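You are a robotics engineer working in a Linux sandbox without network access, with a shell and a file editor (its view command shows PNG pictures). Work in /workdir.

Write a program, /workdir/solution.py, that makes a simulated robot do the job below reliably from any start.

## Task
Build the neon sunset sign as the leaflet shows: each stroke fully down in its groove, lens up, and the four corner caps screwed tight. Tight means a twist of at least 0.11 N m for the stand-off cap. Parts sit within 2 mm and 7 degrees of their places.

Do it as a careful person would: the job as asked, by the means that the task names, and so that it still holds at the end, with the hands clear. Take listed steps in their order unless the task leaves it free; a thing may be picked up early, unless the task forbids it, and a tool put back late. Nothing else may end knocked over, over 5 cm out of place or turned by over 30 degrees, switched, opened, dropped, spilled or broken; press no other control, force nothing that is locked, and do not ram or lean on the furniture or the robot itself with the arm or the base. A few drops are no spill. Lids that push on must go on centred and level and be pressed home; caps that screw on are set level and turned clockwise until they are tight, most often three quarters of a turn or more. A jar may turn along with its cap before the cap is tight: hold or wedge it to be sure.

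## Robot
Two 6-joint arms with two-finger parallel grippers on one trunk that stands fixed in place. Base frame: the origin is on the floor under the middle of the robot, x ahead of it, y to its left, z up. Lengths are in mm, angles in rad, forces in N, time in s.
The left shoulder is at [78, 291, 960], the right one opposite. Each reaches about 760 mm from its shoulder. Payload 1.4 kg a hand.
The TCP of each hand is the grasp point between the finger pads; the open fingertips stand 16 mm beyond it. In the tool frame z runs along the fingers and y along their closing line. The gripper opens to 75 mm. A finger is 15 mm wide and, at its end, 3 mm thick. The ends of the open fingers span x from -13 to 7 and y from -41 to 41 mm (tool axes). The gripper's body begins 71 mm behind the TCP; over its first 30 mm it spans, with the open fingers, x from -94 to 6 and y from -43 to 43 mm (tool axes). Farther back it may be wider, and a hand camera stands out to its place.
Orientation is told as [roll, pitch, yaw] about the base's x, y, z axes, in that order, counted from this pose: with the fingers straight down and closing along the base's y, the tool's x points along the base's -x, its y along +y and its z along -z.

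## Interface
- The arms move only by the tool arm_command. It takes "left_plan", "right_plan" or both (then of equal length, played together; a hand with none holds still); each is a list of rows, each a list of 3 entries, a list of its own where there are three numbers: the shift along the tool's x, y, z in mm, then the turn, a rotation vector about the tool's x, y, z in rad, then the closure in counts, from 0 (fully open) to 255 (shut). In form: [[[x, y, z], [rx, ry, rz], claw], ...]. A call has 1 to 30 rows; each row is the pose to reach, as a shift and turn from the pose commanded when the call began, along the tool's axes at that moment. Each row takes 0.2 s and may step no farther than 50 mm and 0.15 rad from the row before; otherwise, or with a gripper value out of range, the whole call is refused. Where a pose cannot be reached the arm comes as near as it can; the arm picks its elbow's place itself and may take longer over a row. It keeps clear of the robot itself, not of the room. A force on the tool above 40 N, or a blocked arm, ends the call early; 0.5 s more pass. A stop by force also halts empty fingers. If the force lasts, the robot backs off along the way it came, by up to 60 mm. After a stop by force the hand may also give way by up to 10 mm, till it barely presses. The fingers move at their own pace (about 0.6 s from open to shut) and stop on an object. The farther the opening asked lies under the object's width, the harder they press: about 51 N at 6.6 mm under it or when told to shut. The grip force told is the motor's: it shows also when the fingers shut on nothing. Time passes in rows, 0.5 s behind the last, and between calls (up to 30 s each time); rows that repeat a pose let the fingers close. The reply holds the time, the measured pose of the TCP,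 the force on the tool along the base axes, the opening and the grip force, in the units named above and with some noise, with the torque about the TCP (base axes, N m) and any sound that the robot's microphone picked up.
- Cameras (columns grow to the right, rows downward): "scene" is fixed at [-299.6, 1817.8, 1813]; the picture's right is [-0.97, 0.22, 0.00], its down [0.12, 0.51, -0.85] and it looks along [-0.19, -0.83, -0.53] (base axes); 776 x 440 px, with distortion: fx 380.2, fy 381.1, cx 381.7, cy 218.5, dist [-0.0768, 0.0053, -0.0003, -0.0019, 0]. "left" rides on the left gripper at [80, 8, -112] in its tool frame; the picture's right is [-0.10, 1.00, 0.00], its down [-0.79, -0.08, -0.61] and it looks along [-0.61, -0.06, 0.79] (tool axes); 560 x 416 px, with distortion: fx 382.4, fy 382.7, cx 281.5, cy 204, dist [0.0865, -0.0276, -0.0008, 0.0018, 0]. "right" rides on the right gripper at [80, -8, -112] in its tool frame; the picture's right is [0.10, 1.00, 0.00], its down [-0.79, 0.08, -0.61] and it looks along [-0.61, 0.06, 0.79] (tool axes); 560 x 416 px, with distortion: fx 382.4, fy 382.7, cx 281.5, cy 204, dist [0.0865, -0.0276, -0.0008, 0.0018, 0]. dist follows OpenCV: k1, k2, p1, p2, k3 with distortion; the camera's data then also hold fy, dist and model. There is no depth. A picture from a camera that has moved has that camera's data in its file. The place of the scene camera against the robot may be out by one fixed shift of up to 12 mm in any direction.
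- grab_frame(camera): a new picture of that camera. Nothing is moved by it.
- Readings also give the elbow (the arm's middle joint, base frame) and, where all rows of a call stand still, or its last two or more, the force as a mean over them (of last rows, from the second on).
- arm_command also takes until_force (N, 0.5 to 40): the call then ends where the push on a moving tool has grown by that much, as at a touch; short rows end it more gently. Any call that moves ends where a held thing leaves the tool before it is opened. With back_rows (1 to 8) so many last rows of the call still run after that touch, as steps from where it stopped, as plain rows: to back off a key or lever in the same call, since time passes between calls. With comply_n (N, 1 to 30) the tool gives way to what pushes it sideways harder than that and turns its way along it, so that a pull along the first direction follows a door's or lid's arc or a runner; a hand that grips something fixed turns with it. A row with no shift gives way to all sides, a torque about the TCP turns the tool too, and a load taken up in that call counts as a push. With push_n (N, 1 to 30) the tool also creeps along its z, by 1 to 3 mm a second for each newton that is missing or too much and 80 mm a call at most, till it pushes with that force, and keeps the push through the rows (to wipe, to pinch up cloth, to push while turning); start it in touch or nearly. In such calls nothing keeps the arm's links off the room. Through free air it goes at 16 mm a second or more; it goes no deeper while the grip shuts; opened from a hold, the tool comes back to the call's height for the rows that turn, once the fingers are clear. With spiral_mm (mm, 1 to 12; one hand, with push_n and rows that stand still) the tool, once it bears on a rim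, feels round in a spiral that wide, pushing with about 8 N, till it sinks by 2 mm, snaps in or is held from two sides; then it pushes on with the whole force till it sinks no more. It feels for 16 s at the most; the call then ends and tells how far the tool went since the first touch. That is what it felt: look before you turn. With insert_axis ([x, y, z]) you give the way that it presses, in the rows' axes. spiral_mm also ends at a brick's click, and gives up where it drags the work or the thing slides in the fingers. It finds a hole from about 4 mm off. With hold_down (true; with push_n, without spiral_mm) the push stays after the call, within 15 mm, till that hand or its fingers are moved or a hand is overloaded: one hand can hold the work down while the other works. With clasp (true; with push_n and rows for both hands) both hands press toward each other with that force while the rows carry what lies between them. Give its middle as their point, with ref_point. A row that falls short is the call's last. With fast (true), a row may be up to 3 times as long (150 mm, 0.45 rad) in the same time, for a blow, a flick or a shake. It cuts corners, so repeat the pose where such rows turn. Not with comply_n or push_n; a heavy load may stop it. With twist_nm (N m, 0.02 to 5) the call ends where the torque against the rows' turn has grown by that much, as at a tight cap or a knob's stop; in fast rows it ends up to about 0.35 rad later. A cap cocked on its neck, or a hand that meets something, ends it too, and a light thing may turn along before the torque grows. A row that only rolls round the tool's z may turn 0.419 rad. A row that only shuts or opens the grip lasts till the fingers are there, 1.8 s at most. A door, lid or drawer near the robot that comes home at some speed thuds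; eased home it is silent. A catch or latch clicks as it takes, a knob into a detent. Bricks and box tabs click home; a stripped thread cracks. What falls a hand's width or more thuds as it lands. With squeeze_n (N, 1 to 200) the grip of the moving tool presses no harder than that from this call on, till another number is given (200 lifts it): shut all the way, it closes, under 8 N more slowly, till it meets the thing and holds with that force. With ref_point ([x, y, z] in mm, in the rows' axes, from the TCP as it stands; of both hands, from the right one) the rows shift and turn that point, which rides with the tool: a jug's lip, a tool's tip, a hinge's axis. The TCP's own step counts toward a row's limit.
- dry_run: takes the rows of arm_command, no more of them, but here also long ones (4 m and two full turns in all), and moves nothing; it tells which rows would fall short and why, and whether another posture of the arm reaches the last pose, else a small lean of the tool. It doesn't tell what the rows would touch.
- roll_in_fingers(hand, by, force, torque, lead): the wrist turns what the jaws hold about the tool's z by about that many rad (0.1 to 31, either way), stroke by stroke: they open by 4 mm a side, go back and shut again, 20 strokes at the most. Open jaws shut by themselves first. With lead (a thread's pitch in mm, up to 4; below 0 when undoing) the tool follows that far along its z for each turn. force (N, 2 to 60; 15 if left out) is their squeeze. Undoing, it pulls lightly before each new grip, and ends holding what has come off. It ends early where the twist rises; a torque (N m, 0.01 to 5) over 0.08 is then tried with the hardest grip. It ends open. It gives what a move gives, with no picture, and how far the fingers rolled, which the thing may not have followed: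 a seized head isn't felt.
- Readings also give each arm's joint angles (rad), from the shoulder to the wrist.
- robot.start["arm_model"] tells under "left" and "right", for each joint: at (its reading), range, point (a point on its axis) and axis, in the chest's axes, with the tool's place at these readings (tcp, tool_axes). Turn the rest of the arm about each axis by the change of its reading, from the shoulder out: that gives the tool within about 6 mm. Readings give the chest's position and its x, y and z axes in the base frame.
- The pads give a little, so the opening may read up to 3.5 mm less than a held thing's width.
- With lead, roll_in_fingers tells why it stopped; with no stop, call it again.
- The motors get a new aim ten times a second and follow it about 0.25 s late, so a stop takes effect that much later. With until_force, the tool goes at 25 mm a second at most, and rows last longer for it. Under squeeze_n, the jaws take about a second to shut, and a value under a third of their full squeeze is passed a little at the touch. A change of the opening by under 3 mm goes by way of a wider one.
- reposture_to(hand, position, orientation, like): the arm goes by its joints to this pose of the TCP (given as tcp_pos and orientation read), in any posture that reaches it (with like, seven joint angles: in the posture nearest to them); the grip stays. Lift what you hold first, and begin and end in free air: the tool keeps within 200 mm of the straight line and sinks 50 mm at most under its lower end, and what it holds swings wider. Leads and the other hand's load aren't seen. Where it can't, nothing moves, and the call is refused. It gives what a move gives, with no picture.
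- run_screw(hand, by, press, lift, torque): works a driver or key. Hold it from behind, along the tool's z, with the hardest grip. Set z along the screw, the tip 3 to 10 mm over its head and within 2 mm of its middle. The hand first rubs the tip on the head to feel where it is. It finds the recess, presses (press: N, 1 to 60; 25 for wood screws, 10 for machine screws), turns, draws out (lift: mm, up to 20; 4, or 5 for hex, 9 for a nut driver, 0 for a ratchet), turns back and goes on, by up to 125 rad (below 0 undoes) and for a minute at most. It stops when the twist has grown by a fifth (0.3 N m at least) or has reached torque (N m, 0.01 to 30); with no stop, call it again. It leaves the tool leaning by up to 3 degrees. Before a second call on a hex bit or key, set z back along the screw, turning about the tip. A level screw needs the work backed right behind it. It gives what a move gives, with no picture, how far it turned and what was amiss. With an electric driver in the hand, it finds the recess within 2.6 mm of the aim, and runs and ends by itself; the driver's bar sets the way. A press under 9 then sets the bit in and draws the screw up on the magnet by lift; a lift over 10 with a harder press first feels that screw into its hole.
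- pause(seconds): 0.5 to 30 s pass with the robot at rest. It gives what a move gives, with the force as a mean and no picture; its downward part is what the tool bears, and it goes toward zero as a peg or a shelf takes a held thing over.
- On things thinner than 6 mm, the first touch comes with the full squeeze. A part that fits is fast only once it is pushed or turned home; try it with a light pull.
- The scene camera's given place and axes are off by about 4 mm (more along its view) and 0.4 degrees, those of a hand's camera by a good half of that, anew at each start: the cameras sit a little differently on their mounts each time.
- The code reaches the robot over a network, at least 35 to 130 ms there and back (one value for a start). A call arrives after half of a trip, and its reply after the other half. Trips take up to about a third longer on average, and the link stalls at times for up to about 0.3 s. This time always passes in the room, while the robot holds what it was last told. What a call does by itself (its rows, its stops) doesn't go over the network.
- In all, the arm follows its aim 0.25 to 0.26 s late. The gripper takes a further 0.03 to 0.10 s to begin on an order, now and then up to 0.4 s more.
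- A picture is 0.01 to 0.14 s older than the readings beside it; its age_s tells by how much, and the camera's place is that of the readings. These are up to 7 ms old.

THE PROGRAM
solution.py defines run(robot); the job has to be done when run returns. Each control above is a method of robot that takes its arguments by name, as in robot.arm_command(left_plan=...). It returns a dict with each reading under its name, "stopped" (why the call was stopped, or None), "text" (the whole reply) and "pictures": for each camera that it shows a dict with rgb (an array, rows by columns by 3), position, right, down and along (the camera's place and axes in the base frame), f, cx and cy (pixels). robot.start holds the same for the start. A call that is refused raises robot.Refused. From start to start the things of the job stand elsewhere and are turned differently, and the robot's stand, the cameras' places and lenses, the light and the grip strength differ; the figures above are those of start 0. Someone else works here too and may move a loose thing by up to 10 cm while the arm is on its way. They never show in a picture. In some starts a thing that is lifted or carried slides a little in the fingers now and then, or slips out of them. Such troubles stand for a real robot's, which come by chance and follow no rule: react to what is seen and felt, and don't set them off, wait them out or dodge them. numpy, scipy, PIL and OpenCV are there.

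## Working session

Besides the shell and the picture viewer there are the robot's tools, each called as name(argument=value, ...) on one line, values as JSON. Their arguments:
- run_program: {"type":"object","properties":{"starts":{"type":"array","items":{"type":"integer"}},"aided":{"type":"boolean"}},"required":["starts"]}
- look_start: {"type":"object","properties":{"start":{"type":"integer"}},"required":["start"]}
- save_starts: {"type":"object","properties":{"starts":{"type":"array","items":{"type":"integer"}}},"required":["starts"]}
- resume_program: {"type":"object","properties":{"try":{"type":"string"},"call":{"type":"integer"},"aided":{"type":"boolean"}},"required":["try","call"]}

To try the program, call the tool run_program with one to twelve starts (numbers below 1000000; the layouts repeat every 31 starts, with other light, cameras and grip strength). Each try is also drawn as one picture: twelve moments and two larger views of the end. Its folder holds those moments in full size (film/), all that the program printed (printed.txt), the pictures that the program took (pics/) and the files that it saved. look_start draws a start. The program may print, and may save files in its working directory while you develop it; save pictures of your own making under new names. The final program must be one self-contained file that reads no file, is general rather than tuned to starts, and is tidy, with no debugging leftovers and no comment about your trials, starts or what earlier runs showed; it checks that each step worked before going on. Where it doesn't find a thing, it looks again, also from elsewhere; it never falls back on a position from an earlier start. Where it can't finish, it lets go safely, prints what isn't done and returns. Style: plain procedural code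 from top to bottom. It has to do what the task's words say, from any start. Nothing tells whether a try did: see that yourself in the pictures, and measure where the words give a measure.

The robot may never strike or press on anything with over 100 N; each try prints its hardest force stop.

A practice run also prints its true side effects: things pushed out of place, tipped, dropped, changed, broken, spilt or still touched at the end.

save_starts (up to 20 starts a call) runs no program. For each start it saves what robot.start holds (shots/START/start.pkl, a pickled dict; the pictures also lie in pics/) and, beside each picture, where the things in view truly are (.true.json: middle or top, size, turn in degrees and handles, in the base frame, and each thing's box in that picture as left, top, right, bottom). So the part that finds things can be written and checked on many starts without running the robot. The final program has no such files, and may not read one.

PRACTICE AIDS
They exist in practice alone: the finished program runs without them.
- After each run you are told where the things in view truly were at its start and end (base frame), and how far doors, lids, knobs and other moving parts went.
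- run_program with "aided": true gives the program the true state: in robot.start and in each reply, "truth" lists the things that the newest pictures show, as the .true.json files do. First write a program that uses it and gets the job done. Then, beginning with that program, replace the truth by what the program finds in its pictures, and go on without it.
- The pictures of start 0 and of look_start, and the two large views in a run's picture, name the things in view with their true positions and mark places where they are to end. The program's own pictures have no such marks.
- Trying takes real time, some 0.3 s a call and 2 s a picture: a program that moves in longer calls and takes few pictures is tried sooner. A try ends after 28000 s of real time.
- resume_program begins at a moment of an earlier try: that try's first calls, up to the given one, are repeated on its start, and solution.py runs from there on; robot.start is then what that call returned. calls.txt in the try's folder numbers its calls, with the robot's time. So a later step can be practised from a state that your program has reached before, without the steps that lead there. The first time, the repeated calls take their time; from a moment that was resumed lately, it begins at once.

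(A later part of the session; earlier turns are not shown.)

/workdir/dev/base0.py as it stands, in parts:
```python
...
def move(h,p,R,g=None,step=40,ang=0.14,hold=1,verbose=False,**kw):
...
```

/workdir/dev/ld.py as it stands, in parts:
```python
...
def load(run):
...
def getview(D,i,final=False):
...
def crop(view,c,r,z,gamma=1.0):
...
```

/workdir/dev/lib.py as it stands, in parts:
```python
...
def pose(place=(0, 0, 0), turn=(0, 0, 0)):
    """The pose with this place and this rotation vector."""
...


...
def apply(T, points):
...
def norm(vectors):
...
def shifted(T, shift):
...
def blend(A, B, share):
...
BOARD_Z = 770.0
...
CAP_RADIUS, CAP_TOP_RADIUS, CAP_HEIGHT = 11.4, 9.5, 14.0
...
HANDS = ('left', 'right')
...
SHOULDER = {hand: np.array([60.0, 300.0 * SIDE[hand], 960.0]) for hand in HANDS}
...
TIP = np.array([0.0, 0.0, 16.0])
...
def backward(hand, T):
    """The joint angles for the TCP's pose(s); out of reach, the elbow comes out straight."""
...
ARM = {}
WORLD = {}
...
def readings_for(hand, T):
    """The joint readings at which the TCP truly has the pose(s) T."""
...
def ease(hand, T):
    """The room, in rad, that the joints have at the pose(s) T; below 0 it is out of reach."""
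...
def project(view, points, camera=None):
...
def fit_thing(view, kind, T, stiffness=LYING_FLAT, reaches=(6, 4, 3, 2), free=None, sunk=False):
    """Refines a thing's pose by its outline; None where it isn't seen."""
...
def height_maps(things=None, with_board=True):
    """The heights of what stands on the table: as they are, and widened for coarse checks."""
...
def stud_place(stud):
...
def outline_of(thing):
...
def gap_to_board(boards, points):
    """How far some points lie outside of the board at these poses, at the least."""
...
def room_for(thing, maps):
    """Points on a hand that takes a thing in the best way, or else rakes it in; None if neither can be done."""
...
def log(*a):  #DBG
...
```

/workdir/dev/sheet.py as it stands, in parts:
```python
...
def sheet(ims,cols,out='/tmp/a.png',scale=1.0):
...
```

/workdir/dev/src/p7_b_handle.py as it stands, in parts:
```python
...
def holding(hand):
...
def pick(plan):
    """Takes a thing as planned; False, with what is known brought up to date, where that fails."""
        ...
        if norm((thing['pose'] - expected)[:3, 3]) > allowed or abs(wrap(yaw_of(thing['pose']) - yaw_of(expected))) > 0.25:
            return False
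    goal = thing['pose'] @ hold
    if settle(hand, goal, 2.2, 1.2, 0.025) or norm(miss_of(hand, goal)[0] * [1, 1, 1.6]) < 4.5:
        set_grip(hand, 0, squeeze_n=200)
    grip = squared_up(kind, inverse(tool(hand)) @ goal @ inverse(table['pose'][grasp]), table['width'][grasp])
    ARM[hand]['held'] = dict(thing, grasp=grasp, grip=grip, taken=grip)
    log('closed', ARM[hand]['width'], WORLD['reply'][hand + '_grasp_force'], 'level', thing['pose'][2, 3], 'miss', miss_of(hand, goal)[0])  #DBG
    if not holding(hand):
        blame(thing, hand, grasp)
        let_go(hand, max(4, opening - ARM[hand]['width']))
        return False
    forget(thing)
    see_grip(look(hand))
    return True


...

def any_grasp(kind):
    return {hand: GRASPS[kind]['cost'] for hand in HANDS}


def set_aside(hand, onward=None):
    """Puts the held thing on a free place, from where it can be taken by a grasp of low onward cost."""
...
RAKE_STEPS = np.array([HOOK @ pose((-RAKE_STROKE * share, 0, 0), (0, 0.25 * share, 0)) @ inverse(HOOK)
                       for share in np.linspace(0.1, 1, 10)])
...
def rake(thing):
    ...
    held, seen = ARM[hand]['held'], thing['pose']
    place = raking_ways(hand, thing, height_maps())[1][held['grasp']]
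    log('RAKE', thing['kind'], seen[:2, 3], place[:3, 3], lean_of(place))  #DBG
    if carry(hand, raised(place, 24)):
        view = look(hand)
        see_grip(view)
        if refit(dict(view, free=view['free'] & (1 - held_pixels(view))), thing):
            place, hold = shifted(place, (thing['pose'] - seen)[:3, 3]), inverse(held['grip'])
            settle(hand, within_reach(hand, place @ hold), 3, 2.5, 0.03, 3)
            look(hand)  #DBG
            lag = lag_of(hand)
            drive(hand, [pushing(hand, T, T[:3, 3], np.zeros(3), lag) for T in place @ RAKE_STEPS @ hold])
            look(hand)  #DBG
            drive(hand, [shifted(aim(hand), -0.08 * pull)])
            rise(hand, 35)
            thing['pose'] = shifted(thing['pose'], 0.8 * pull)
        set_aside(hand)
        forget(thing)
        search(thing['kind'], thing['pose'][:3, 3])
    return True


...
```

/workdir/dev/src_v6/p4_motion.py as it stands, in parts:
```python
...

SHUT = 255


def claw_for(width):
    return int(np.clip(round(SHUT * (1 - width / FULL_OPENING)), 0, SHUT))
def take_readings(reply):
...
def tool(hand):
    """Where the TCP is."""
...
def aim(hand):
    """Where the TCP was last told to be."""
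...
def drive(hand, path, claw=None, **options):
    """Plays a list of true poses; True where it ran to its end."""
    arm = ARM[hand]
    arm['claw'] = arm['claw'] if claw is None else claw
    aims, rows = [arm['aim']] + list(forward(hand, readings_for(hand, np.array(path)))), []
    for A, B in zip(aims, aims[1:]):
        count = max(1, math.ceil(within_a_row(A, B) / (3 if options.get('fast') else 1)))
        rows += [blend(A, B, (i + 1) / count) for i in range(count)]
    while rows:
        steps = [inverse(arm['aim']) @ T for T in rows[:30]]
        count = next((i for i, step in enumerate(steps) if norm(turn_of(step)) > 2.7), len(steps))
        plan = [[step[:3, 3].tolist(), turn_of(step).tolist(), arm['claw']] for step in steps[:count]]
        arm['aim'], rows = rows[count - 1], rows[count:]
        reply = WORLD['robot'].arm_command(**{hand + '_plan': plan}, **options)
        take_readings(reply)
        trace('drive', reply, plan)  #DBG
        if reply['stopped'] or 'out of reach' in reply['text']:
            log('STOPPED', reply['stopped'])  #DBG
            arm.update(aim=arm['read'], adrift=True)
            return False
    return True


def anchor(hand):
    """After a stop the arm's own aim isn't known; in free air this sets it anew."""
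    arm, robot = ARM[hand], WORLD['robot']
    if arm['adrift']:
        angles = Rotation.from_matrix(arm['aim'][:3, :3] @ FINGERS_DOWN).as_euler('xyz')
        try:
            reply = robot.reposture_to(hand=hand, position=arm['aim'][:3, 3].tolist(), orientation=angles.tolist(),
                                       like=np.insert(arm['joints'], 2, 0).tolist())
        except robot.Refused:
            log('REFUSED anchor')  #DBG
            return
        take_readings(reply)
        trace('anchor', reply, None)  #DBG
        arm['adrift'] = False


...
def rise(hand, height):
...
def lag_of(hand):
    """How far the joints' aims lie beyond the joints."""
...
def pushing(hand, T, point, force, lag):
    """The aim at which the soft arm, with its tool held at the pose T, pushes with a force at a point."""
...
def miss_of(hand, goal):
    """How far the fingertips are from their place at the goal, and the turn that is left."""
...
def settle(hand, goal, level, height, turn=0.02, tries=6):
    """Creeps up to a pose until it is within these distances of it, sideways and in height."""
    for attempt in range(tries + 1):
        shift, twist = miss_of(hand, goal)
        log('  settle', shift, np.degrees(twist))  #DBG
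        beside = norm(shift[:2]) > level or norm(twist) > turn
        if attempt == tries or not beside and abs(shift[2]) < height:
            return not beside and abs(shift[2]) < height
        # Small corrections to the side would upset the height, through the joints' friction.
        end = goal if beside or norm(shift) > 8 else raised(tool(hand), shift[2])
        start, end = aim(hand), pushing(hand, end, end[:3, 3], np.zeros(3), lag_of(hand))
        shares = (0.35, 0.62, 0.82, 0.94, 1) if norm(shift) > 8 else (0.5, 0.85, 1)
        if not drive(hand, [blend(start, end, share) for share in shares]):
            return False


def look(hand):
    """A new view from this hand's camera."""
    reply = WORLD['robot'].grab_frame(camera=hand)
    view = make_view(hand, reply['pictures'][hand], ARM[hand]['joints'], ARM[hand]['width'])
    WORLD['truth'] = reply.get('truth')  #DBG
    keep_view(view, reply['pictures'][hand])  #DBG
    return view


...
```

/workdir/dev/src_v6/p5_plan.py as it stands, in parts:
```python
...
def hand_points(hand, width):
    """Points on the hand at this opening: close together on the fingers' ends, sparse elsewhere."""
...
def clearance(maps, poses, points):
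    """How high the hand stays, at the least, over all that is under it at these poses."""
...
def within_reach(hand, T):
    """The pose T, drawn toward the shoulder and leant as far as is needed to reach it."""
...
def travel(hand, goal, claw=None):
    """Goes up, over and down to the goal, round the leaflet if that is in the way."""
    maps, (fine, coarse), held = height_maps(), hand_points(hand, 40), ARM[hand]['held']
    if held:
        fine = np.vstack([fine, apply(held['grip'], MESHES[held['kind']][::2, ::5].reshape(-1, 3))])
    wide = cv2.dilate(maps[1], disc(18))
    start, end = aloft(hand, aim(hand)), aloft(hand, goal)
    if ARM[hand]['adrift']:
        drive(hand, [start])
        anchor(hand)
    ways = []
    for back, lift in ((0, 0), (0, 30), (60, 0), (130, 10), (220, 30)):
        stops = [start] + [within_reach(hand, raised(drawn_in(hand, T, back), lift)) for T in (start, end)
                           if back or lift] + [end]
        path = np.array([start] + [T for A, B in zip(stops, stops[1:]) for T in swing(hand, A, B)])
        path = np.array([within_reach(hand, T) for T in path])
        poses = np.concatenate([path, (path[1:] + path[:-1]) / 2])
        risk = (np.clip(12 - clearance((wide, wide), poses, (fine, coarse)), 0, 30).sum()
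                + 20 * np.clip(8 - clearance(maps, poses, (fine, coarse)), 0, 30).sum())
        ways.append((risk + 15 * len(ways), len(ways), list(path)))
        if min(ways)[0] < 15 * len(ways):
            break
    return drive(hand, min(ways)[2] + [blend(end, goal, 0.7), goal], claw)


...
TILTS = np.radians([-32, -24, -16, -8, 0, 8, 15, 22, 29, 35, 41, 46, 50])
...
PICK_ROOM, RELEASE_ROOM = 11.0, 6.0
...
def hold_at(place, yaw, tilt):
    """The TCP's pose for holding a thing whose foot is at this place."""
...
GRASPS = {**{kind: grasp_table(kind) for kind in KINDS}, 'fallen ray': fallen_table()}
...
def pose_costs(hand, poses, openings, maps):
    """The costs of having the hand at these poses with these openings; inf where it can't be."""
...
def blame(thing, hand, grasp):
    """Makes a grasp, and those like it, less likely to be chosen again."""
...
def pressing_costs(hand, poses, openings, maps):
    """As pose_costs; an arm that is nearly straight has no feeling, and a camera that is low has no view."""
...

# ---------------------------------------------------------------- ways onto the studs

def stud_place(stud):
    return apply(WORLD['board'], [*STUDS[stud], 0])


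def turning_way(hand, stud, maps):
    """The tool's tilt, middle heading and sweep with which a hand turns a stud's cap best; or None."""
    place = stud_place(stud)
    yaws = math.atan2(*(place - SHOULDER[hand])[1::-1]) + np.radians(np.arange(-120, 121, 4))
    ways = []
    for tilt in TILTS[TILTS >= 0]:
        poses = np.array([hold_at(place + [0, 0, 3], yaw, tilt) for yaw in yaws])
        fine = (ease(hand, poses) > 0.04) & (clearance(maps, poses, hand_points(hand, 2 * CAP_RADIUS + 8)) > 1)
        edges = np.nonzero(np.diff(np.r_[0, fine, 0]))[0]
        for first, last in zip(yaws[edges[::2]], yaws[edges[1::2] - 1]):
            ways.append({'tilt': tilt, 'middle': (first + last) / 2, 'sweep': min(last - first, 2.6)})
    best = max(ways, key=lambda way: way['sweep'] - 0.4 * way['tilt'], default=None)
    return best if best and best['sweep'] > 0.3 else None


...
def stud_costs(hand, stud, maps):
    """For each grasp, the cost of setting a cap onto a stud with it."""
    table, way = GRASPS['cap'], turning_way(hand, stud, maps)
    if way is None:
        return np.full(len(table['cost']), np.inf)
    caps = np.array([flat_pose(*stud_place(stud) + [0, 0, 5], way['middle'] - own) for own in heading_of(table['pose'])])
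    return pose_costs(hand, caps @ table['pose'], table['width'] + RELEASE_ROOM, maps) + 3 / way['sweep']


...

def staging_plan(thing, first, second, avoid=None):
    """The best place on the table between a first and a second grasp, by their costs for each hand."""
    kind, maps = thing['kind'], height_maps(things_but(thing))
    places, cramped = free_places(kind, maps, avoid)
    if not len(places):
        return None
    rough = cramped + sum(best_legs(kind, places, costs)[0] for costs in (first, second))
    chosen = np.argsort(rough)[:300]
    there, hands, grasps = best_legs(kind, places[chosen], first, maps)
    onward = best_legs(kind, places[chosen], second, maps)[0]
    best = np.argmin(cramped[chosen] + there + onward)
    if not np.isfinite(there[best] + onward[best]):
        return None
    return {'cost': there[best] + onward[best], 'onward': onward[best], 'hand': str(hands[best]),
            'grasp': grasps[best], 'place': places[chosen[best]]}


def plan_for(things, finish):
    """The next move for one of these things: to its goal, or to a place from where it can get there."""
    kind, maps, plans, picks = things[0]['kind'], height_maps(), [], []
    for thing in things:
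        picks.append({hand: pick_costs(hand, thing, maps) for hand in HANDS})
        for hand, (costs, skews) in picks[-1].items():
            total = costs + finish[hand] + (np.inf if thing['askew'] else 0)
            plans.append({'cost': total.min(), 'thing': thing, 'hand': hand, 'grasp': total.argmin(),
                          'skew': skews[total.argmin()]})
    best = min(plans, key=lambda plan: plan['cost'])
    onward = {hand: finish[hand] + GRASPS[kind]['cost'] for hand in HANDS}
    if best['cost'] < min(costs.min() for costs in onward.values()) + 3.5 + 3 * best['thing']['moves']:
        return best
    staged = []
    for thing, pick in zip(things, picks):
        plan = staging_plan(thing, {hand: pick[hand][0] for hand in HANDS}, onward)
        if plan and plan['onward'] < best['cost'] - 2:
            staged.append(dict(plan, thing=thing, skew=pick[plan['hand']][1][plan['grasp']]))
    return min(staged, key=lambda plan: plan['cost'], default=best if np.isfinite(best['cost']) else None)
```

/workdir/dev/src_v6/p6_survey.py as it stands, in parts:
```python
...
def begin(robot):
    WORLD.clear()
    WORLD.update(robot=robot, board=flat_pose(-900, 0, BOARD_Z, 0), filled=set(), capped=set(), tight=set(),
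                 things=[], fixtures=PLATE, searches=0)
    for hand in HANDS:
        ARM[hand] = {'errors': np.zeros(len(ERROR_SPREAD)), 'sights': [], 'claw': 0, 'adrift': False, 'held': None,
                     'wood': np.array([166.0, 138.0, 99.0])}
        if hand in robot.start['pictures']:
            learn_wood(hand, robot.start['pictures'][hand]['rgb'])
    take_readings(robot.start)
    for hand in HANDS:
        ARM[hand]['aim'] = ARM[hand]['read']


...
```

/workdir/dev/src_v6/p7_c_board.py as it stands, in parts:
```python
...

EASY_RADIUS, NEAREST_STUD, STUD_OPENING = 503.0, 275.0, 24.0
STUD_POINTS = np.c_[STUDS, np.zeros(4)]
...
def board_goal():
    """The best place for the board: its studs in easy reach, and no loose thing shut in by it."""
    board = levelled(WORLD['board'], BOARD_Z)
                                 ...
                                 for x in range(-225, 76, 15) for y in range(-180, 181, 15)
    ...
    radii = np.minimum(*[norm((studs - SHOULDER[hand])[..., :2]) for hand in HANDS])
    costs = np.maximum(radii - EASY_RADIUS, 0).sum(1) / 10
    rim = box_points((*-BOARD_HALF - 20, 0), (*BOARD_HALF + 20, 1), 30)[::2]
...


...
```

```bash
cd /workdir/dev; cat > t.py <<'E'
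from ld import *
D=load('025_start45')
v=getview(D,160)
b=WORLD['board']
for s in range(4): print(stud_place(s).round(), [round(float(norm((stud_place(s)-SHOULDER[h])[:2]))) for h in HANDS])
for t in WORLD['things']:
    print(t['kind'],t['pose'][:3,3].round(), room_for(t,height_maps([t])) is None, gap_to_board(b,outline_of(t)))
for r in ('33','36','42','43','44','46','47','49','50','57','59'):
    D=load('025_start'+r)
    print(r,[ (int(stud_place(s)[0]),round(float(min(norm((stud_place(s)-SHOULDER[h])[:2]) for h in HANDS)))) for s in range(4)])
E
python3 t.py; grep -h "ARRANGE" ../runs/025_*/log.txt | cut -c1-100
```

```text
[256. 248. 771.] [203, 582]
[259. -58. 772.] [410, 313]
[462. 249. 771.] [405, 681]
[465. -57. 771.] [540, 472]
cap [231. 304. 740.] False 31.28939344387433
cap [176.  30. 740.] True 53.81958782669582
cap [ 372. -193.  740.] False 108.15828215272035
cap [178. 131. 740.] False 50.38777675630129
33 [(358, 313), (304, 318), (561, 518), (506, 477)]
36 [(309, 322), (281, 239), (514, 506), (486, 433)]
42 [(517, 480), (539, 502), (312, 298), (334, 306)]
43 [(388, 334), (347, 374), (592, 539), (552, 536)]
44 [(288, 358), (316, 257), (493, 504), (521, 463)]
46 [(327, 306), (317, 295), (533, 498), (523, 483)]
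47 [(319, 328), (317, 274), (525, 507), (523, 473)]
49 [(314, 328), (319, 274), (520, 503), (525, 474)]
50 [(531, 478), (524, 510), (325, 276), (318, 337)]
57 [(340, 321), (351, 323), (546, 509), (557, 518)]
59 [(326, 292), (339, 330), (531, 485), (545, 519)]
[119 c76 v34] ARRANGE [462.86, -11.92] -93.52 [462.86, -11.92] -93.52
[793 c475 v147] ARRANGE [466.97, -10.4] -93.38 [421.97, 4.6] -93.38
[120 c76 v34] ARRANGE [397.95, -70.06] -93.89 [397.95, -70.06] -93.89
[939 c544 v150] ARRANGE [398.17, -67.55] -93.79 [398.17, -67.55] -93.79
[119 c76 v34] ARRANGE [592.32, 8.53] 86.73 [427.32, 8.53] 86.73
[1263 c761 v226] ARRANGE [427.54, 4.83] 87.32 [427.54, 4.83] 87.32
[117 c76 v34] ARRANGE [602.65, -58.78] -91.31 [482.65, 61.22] -91.31
[931 c590 v169] ARRANGE [490.58, 59.57] -92.6 [490.58, 59.57] -92.6
[1270 c784 v218] ARRANGE [491.22, 58.24] -92.65 [491.22, 58.24] -92.65
[122 c76 v34] ARRANGE [405.92, -118.29] -83.93 [405.92, -118.29] -83.93
[995 c572 v166] ARRANGE [407.32, -120.37] -84.07 [407.32, -120.37] -84.07
[123 c76 v34] ARRANGE [357.18, 96.94] -89.3 [357.18, 96.94] -89.3
[954 c554 v160] ARRANGE [360.03, 95.8] -89.47 [405.03, 275.8] -97.47
[116 c76 v34] ARRANGE [532.83, -26.66] -91.93 [427.83, -11.66] -91.93
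[1034 c642 v169] ARRANGE [428.03, -9.53] -92.24 [428.03, -9.53] -92.24
[124 c76 v34] ARRANGE [533.28, -100.85] -89.21 [428.28, -55.85] -89.21
[1236 c718 v196] ARRANGE [427.49, -56.37] -89.13 [427.49, -56.37] -89.13
[120 c76 v34] ARRANGE [425.51, -62.59] -88.7 [425.51, -62.59] -88.7
[897 c516 v147] ARRANGE [427.43, -60.76] -88.64 [427.43, -60.76] -88.64
[117 c76 v34] ARRANGE [528.65, -56.57] -179.1 [513.65, -146.57] 132.9
[560 c346 v103] ARRANGE [508.21, -146.38] 135.54 [433.21, -71.38] 95.54
[1247 c771 v216] ARRANGE [431.8, -69.54] 93.09 [431.8, -69.54] 93.09
[119 c78 v35] ARRANGE [545.94, 35.06] -90.84 [440.94, -9.94] -90.84
[1317 c807 v243] ARRANGE [450.0, -5.01] -87.72 [450.0, -5.01] -87.72
[124 c76 v34] ARRANGE [535.59, 42.8] -89.78 [430.59, 27.8] -89.78
[1034 c596 v171] ARRANGE [436.1, 30.35] -87.43 [436.1, 30.35] -87.43
```

```bash
cd /workdir/dev; grep -n "DROPPED cap" -A14 ../runs/025_start44/log.txt | cut -c1-170 | head -40; grep -n "refit cap" ../runs/025_start44/log.txt | cut -c1-110 | tail -22
```

```text
777:[1499 c824 v205] DROPPED cap [510.11, 27.23, 755.0] 0.1
778-[1502 c826 v205] SEARCH cap [510.11, 27.23, 755.0]
779-[1512 c831 v206]   take_in cap []
780-[1515 c833 v207]   take_in cap []
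781-[1524 c836 v208]   take_in cap [('cap', [592.0, -62.0, 740.0], 0.29)]
782-[1532 c839 v209]   take_in cap []
783-[1540 c842 v210]   locate (451, 0.91, [403.1, -118.1, 770.8], -84.9, 0.3) [([402.0, -127.0], -87.0)]
784-[1547 c845 v211]   take_in cap [('cap', [587.0, -64.0, 740.0], 0.36)]
785-[1550 c847 v212]   take_in cap []
786-[1552 c849 v213]   take_in cap []
787-[1555 c851 v214]   take_in cap []
788-[1558 c853 v215]   take_in cap []
789-[1561 c855 v216]   take_in cap []
790-[1563 c857 v217]   take_in cap []
791-[1567 c859 v218]   take_in cap []
567:[999 c574 v167]   refit cap [0.48, -2.33, 0.65] -0.0 38 0.95 0.39
571:[1002 c577 v168]   refit cap [-0.15, -0.6, 0.85] -0.0 40 1.0 0.34
635:[1170 c660 v183]   refit cap [6.25, -0.12, 0.01] -0.0 40 1.0 0.18
638:[1172 c662 v184]   refit cap [-0.46, -1.4, -0.01] 0.0 40 1.0 0.26
705:[1347 c744 v193]   refit cap [-0.0, -0.62, -0.46] 0.0 40 1.0 0.27
708:[1349 c746 v194]   refit cap [0.06, 0.07, -0.43] 0.0 34 0.85 0.44
762:[1487 c814 v203]   refit cap [-1.2, 0.81, 0.83] -0.0 36 0.9 0.54
765:[1489 c816 v204]   refit cap [-0.59, -1.34, 0.53] -0.0 34 0.85 0.55
797:[1584 c870 v223]   refit cap [1.96, 4.12, -0.09] 0.0 23 0.57 0.81
800:[1586 c872 v224]   refit cap [2.62, 2.96, -0.14] -0.0 28 0.7 0.76
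826:[1624 c896 v229]   refit cap [-0.4, -1.83, -0.01] 0.0 6 0.15 1.34
846:[1701 c936 v246]   refit cap [0.02, 1.44, -0.06] 0.0 8 0.2 1.23
852:[1710 c942 v249]   refit cap [-2.13, -2.49, 0.11] -0.0 19 0.48 1.03
855:[1712 c944 v250]   refit cap [0.2, -0.05, 0.16] 0.0 14 0.35 1.08
860:[1723 c951 v251]   refit cap [2.51, -1.66, 0.14] -0.0 19 0.48 0.97
863:[1724 c953 v252]   refit cap [-0.42, -1.31, 0.07] -0.0 19 0.48 0.94
929:[1890 c1024 v257]   refit cap [0.24, 4.23, -0.11] 0.0 19 0.48 1.02
932:[1892 c1026 v258]   refit cap [0.51, -0.0, -0.04] 0.0 14 0.35 1.09
```

```bash
cd /workdir/dev; cat > t.py <<'E'
from ld import *
D=load('025_start44')
ims=[]
for i in (203,208,211,223,224,229,246,249,250,251,252,257):
    v=getview(D,i)
    tr=[t for t in D['views'][i]['truth'] or [] if 'cap' in t['name']]
    caps=[t for t in WORLD['things'] if t['kind']=='cap']
    c=project(v,caps[-1]['pose'][:3,3]+[0,0,8]) if caps else project(v,np.array([590,-63,750.]))
    im,f=crop(v,c,(60,45),3.2)
    cv2.putText(im,'v%d'%i,(5,20),0,0.7,(0,255,255),2); ims.append(im)
    print(i,[(t['centre'],t.get('tilt'),t.get('size')) for t in tr if t['centre'][2]<765])
sheet(ims,4,scale=1)
E
python3 t.py
```

```text
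203 []
208 []
211 []
223 []
224 []
229 []
246 []
249 []
250 []
251 []
252 []
257 []
```

View /tmp/a.png

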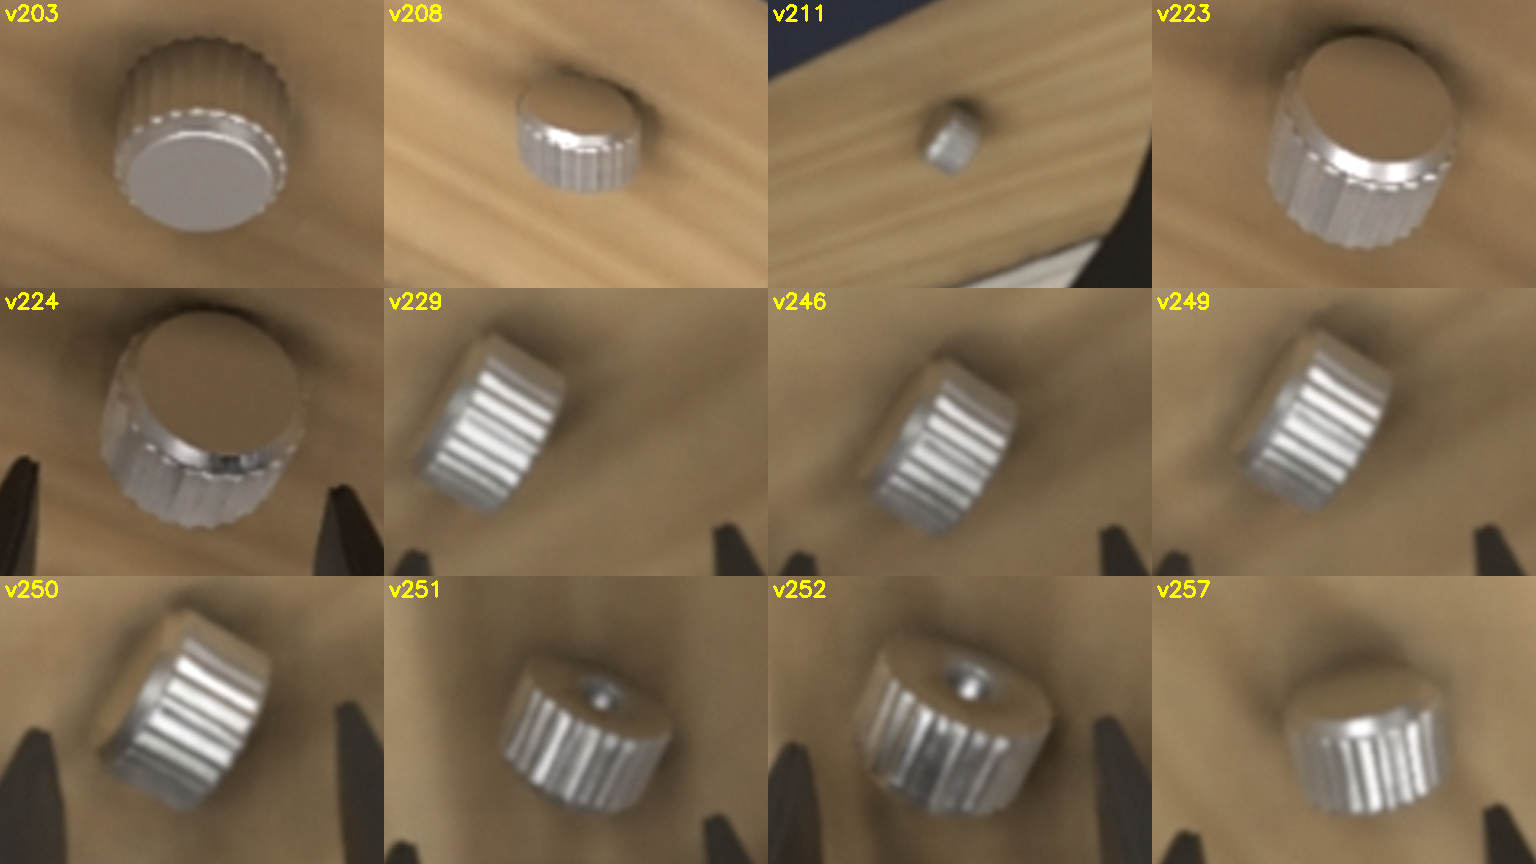

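```bash
cd /workdir/dev; python3 - <<'E'
import re
def sub(f,a,b):
    s=open(f).read(); assert s.count(a)==1,(f,a,s.count(a)); open(f,'w').write(s.replace(a,b))
f='src/p4_motion.py'
sub(f,'''SHUT = 255
''','''SHUT = 255
# With its elbow straighter than this an arm swings for a while after a move.
SWINGING_ELBOW = 1.3
''')
sub(f,'''        rows += [blend(A, B, (i + 1) / count) for i in range(count)]
    while rows:
''','''        rows += [blend(A, B, (i + 1) / count) for i in range(count)]
    joints = backward(hand, np.array(aims))
    arm['swinging'] |= joints[-8:, 2].min() < SWINGING_ELBOW and np.ptp(joints, axis=0).max() > 0.012
    while rows:
''')
sub(f,'''        if reply['stopped'] or 'out of reach' in reply['text']:
            log('STOPPED', reply['stopped'])  #DBG
''','''        arm['stop'] = reply['stopped'] or ''
        if arm['stop'] or 'out of reach' in reply['text']:
            log('STOPPED', reply['stopped'])  #DBG
''')
sub(f,'''def anchor(hand):''','''def calm(hand):
    """Waits till the arm has stopped swinging."""
    for seconds in (0.5, 0.8) * 3 if ARM[hand]['swinging'] else ():
        before = apply(tool(hand), TIP)
        take_readings(WORLD['robot'].pause(seconds=seconds))
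        WORLD['calls'] += 1  #DBG
        log('  calm', apply(tool(hand), TIP) - before, ARM[hand]['joints'][2]) if norm(apply(tool(hand), TIP) - before) > 0.7 else 0  #DBG
        if norm(apply(tool(hand), TIP) - before) < 0.7:
            break
    ARM[hand]['swinging'] = False


def anchor(hand):''')
sub(f,'''    for attempt in range(tries + 1):
        shift, twist = miss_of(hand, goal)
        log('  settle', shift, np.degrees(twist))  #DBG
        beside = norm(shift[:2]) > level or norm(twist) > turn
        if attempt == tries or not beside and abs(shift[2]) < height:
            return not beside and abs(shift[2]) < height
''','''    for attempt in range(tries + 1):
        calm(hand)
        shift, twist = miss_of(hand, goal)
        log('  settle', shift, np.degrees(twist), (aim(hand) - tool(hand))[:3, 3].round())  #DBG
        beside = norm(shift[:2]) > level or norm(twist) > turn
        there, held_up = not beside and abs(shift[2]) < height, norm((aim(hand) - tool(hand))[:3, 3] + [0, 0, -8]) > 26
        if there or attempt == tries or attempt and held_up:
            return there
''')
sub(f,"(0.35, 0.62, 0.82, 0.94, 1) if","(0.1, 0.3, 0.52, 0.72, 0.87, 0.96, 1) if")
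sub(f,'''    """A new view from this hand's camera."""
''','''    """A new view from this hand's camera."""
    calm(hand)
''')
s=open(f).read()
s+='''

def eased(path):
    """The same way, with its speed run up and down over a second, in which an arm's swing cancels out."""
    last = len(path) - 1
    marks = np.convolve(np.pad(np.arange(last + 1.0), 4, 'edge'), np.ones(5), 'valid')[1:] / 5
    return [blend(path[int(mark)], path[min(int(mark) + 1, last)], mark % 1) for mark in marks]
'''
open(f,'w').write(s)
f='src/p5_plan.py'
sub(f,'''    if ARM[hand]['adrift']:
        drive(hand, [start])
        anchor(hand)
''','''    if ARM[hand]['adrift'] or claw not in (None, ARM[hand]['claw']) and apply(tool(hand), TIP)[2] < BOARD_Z:
        drive(hand, [start])
        anchor(hand)
''')
sub(f,'''    return drive(hand, min(ways)[2] + [blend(end, goal, 0.7), goal], claw)
''','''    path = min(ways)[2]
    if readings_for(hand, goal)[2] < SWINGING_ELBOW:
        path = path[:1] + eased(path)
    return drive(hand, path + [blend(end, goal, share) for share in (0.4, 0.8, 1)], claw)
''')
sub(f,'''def turning_way(hand, stud, maps):
    """The tool's tilt, middle heading and sweep with which a hand turns a stud's cap best; or None."""
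    place = stud_place(stud)
    yaws = math.atan2(*(place - SHOULDER[hand])[1::-1]) + np.radians(np.arange(-120, 121, 4))
    ways = []
    for tilt in TILTS[TILTS >= 0]:
        poses = np.array([hold_at(place + [0, 0, 3], yaw, tilt) for yaw in yaws])
        fine = (ease(hand, poses) > 0.04) & (clearance(maps, poses, hand_points(hand, 2 * CAP_RADIUS + 8)) > 1)
        edges = np.nonzero(np.diff(np.r_[0, fine, 0]))[0]
        for first, last in zip(yaws[edges[::2]], yaws[edges[1::2] - 1]):
            ways.append({'tilt': tilt, 'middle': (first + last) / 2, 'sweep': min(last - first, 2.6)})
    best = max(ways, key=lambda way: way['sweep'] - 0.4 * way['tilt'], default=None)
    return best if best and best['sweep'] > 0.3 else None
''','''def turning_hold(stud, heading, tilt):
    return hold_at(stud_place(stud) + [0, 0, 0.8], heading, tilt)


def turning_way(hands, stud, maps):
    """The hand, tilt, middle heading and sweep that turn a stud's cap with the arm bent and at rest; or None."""
    ways = []
    for hand in hands:
        yaws = math.atan2(*(stud_place(stud) - SHOULDER[hand])[1::-1]) + np.radians(np.arange(-120, 121, 4))
        for tilt in TILTS[TILTS >= 0]:
            poses = np.array([turning_hold(stud, yaw, tilt) for yaw in yaws])
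            fine = (ease(hand, poses) > 0.04) & (clearance(maps, poses, hand_points(hand, CAP_OPENING)) > 1)
            edges = np.nonzero(np.diff(np.r_[0, fine, 0]))[0]
            for first, end in zip(edges[::2], edges[1::2]):
                spare = max(0, end - first - 37) // 2
                arc, joints = yaws[first + spare:end - spare], readings_for(hand, poses[first + spare:end - spare])
                sweep, stir = np.ptp(arc), np.abs(np.diff(joints[:, :3], axis=0)).sum()
                if sweep > 0.3:
                    ways.append({'hand': hand, 'tilt': tilt, 'middle': arc.mean(), 'sweep': sweep,
                                 'cost': (4 + 2.5 * stir) / sweep + 4 * max(1.1 - joints[:, 2].min(), 0)})
    return min(ways, key=lambda way: way['cost'], default=None)
''')
sub(f,'''# ---------------------------------------------------------------- ways onto the studs
''','''# ---------------------------------------------------------------- ways onto the studs

CAP_OPENING = 2 * CAP_RADIUS + 8

''')
sub(f,"turning_way(hand, stud, maps)\n    if way is None","turning_way([hand], stud, maps)\n    if way is None")
sub(f,"    return pose_costs(hand, caps @ table['pose'], table['width'] + RELEASE_ROOM, maps) + 3 / way['sweep']","    return pressing_costs(hand, caps @ table['pose'], table['width'] + RELEASE_ROOM, maps) + 1")
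sub(f,'''        plan = staging_plan(thing, {hand: pick[hand][0] for hand in HANDS}, onward)
        if plan and''','''        first = {hand: pick[hand][0] for hand in HANDS}
        plan = staging_plan(thing, first, onward)
        # Where one place on the way isn't enough, any place will do from which the thing is easy to take.
        if plan is None and not np.isfinite(best['cost']) and np.isfinite(least) and thing['moves'] < 3:
            plan = staging_plan(thing, {hand: first[hand] + 20 for hand in HANDS}, any_grasp(kind))
        if plan and''')
sub(f,'''    if best['cost'] < min(costs.min() for costs in onward.values()) + 3.5 + 3 * best['thing']['moves']:''','''    least = min(costs.min() for costs in onward.values())
    if best['cost'] < least + 3.5 + 3 * best['thing']['moves']:''')
sub(f,'''def staging_plan(thing''','''def any_grasp(kind):
    return {hand: GRASPS[kind]['cost'] for hand in HANDS}


def staging_plan(thing''')
f='src/p7_b_handle.py'
sub(f,'''def any_grasp(kind):
    return {hand: GRASPS[kind]['cost'] for hand in HANDS}


''','')
sub(f,'''    if not holding(hand):
        blame(thing, hand, grasp)
''','''    if not holding(hand) or miss_of(hand, goal)[0][2] < -3.8:
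        blame(thing, hand, grasp)
''')
sub(f,'''            settle(hand, within_reach(hand, place @ hold), 3, 2.5, 0.03, 3)
            look(hand)  #DBG
            lag = lag_of(hand)
            drive(hand, [pushing(hand, T, T[:3, 3], np.zeros(3), lag) for T in place @ RAKE_STEPS @ hold])
            look(hand)  #DBG
            drive(hand, [shifted(aim(hand), -0.08 * pull)])
            rise(hand, 35)
            thing['pose'] = shifted(thing['pose'], 0.8 * pull)
''','''            settle(hand, within_reach(hand, place @ hold), 3, 2.5, 0.03, 4)
            look(hand)  #DBG
            if miss_of(hand, place @ hold)[0][2] > -7:
                lag = lag_of(hand)
                drive(hand, [pushing(hand, T, T[:3, 3], np.zeros(3), lag) for T in place @ RAKE_STEPS @ hold])
                look(hand)  #DBG
                drive(hand, [shifted(aim(hand), -0.08 * pull)])
                thing['pose'] = shifted(thing['pose'], 0.8 * pull)
            rise(hand, 35)
''')
f='src/p7_c_board.py'
sub(f,"EASY_RADIUS, NEAREST_STUD, STUD_OPENING = 503.0,","EASY_RADIUS, NEAREST_STUD, STUD_OPENING = 495.0,")
sub(f,"costs = np.maximum(radii - EASY_RADIUS, 0).sum(1) / 10","costs = ((np.maximum(radii - EASY_RADIUS, 0) / 10) ** 1.3).sum(1)")
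sub('src/p6_survey.py',"""'claw': 0, 'adrift': False, 'held': None,
                     'wood'""","""'claw': 0, 'held': None, 'stop': '',
                     'adrift': False, 'swinging': False, 'wood'""")
E
cat > t.py <<'E'
from ld import *
import glob
# gap aim-tool in free air, from the traces
G=[]
for r in glob.glob('/workdir/runs/025_*'):
    D=load(r.split('/')[-1])
    for i,v in enumerate(D['views']):
        if i<40: continue
        a=v['state']['arm'][v['hand']]
        G.append(np.r_[(a['aim']-a['read'])[:3,3],a['joints'][2]])
G=np.array(G)
for lo,hi in((0,.7),(.7,1.15),(1.15,1.6),(1.6,3)):
    g=G[(G[:,3]>lo)&(G[:,3]<hi)]
    print(lo,hi,len(g),g[:,:3].mean(0).round(1),np.percentile(norm(g[:,:3]-[0,0,8]),[50,90,99,100]).round(1))
E
./mk.sh; python3 t.py
```

```text
0 0.7 367 [-0.6 -0.  -0.8] [ 9.3 16.2 31.  84.6]
0.7 1.15 645 [ 0.1  0.2 -0.7] [ 9.9 13.1 16.6 63.9]
1.15 1.6 653 [-0.2 -0.  -1.2] [10.4 12.8 15.1 21.8]
1.6 3 971 [-0.1  0.1 -1.1] [ 9.8 11.6 13.1 36.5]
```

```bash
cd /workdir/dev; python3 - <<'E'
def sub(f,a,b):
    s=open(f).read(); assert s.count(a)==1,(f,a,s.count(a)); open(f,'w').write(s.replace(a,b))
sub('src/p4_motion.py',"norm((aim(hand) - tool(hand))[:3, 3] + [0, 0, -8]) > 26","norm((aim(hand) - tool(hand))[:3, 3]) > 22")
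E
./mk.sh
cat > t.py <<'E'
from ld import *
import glob
lib.log=lambda *a:None
for r in sorted(glob.glob('/workdir/runs/025_*'))[:12]:
    D=load(r.split('/')[-1]); L=open(r+'/log.txt').read().split('\n')
    out=[]; stud=None; total=0
    for l in L:
        m=re.match(r'\[\d+ c\d+ v(\d+)\] (.*)',l)
        if not m: continue
        i,t=int(m[1]),m[2]
        if t.startswith('STUD'): stud=int(t.split()[1]); total=0
        if t.startswith('TURN '): total=float(t.split()[3])+float(t.split()[2])
        if t.startswith('  cap ('):
            v=getview(D,i); h=4-5*min(total/1440,1)
            T=pose(stud_place(stud)+[0,0,h])
            fit=fit_thing(v,'cap',T,np.diag(1/np.square([30,30,.3,.001,.001,.001])),(14,9,5,3,2))
            out.append('%d:'%i+('None' if not fit else '%s %.2f'%((fit['pose']-T)[:3,3].round().astype(int).tolist(),fit['share'])).replace(' ','',2))
    print(r[-2:],' '.join(out))
E
python3 t.py
```

```text
33 162:[0,1,0] 0.80 163:[-2,0,0] 0.78 164:[0,1,0] 0.82 176:None 177:[-5,-5,0] 0.57 178:[-7,-4,0] 0.57 237:None 238:None 239:None 286:[-2,2,0] 0.82 287:[0,-1,0] 0.82 288:[-1,0,0] 0.88
36 157:[2,1,0] 0.75 158:[-1,0,0] 0.90 159:[0,0,0] 0.80 172:[0,2,0] 0.75 173:[-1,1,0] 0.80 174:[-1,1,0] 0.72 183:[1,1,0] 0.68 184:[1,1,0] 0.62 185:[0,0,0] 0.57 193:[0,0,0] 0.93 194:[-1,1,0] 0.92 195:[0,1,0] 0.88
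42 234:[-1,0,0] 0.80 235:[0,1,0] 0.82 236:[0,1,0] 0.65 245:[-1,1,0] 0.97 246:[-2,-2,0] 1.00 247:[-3,0,0] 1.00 255:[0,1,0] 0.65 256:[-1,0,0] 0.68 257:[-1,0,0] 0.62 266:[0,0,0] 0.57 267:[-3,0,0] 0.70 268:[1,0,0] 0.68
43 225:[-8,-5,0] 0.95 226:[-7,-4,0] 0.97 227:[0,1,0] 0.60 242:[-5,6,0] 0.23 266:None 281:None 309:None 363:[-1,1,0] 0.78 364:[0,-1,0] 0.85 365:[-1,0,0] 0.85
44 177:[1,1,0] 0.65 178:[0,2,0] 0.65 179:[0,2,0] 0.60 189:[-2,0,0] 0.68 190:[0,0,0] 0.60 191:[0,0,0] 0.65 199:[0,0,0] 0.78 200:[-1,1,0] 0.78 201:[-2,1,0] 0.80
45 178:None 184:None 200:[0,0,0] 0.68 201:[0,0,0] 0.68 202:[1,0,0] 0.62 210:[1,-1,0] 0.35 211:[0,-3,0] 0.35 212:[0,-3,0] 0.42 220:[-1,1,0] 0.60 221:[-2,2,0] 0.62 222:[-1,1,0] 0.57
46 176:[-2,2,0] 0.93 177:[-1,0,0] 0.85 178:[0,2,0] 0.90 190:[0,2,0] 0.95 191:[-2,1,0] 1.00 192:[-1,3,0] 0.93 200:[2,0,0] 1.00 201:[2,-1,0] 1.00 202:[-2,2,0] 0.90 212:[0,0,0] 0.90 213:[-1,0,0] 0.93 214:[0,0,0] 0.80
47 208:[0,-2,0] 0.38 209:[0,-3,0] 0.35 210:[-1,-2,0] 0.38 220:[0,0,0] 0.74 221:[0,1,0] 0.85 222:[1,-1,0] 0.68 230:[-3,2,0] 0.82 231:[-2,-1,0] 0.38 232:[-1,2,0] 0.88 241:[-2,0,0] 0.55 242:[0,0,0] 0.53 243:[-1,-1,0] 0.50
49 159:[0,2,0] 0.95 160:[-1,3,0] 0.88 161:[-1,3,0] 0.88 171:[-1,0,0] 0.80 172:[-5,2,0] 0.88 173:[0,1,0] 0.82 181:[-1,1,0] 0.88 182:[-2,1,0] 0.85 183:[-2,0,0] 0.80 192:[0,1,0] 0.62 193:[0,0,0] 0.57 194:[-1,0,0] 0.57
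50 223:[-2,1,0] 0.97 224:[-1,0,0] 0.90 225:[-2,0,0] 0.97 233:[-2,0,0] 0.80 234:[0,1,0] 0.70 235:[1,1,0] 0.72 243:[-3,2,0] 0.88 244:[-3,2,0] 0.88 245:[-2,0,0] 0.90 253:[0,0,0] 0.62 254:[-2,0,0] 0.65 255:[1,1,0] 0.60
57 254:[0,-1,0] 1.00 255:[-1,1,0] 1.00 256:[0,-1,0] 1.00 272:[2,4,0] 0.95 273:[2,0,0] 0.85 274:[7,1,0] 0.35 284:[1,0,0] 0.80 285:[-1,0,0] 0.88 286:[0,-1,0] 0.85 294:[0,1,0] 0.68 295:[1,1,0] 0.62 296:[0,1,0] 0.60
59 183:[0,-1,0] 1.00 184:[1,-1,0] 1.00 185:[1,3,0] 0.85 196:[-2,-1,0] 0.82 197:[1,2,0] 0.85 198:[0,1,0] 0.75 206:[-2,-1,0] 0.88 207:[2,-1,0] 0.68 208:[1,1,0] 0.85 216:[1,1,0] 0.70 217:[0,1,0] 0.68 218:[1,1,0] 0.60
```

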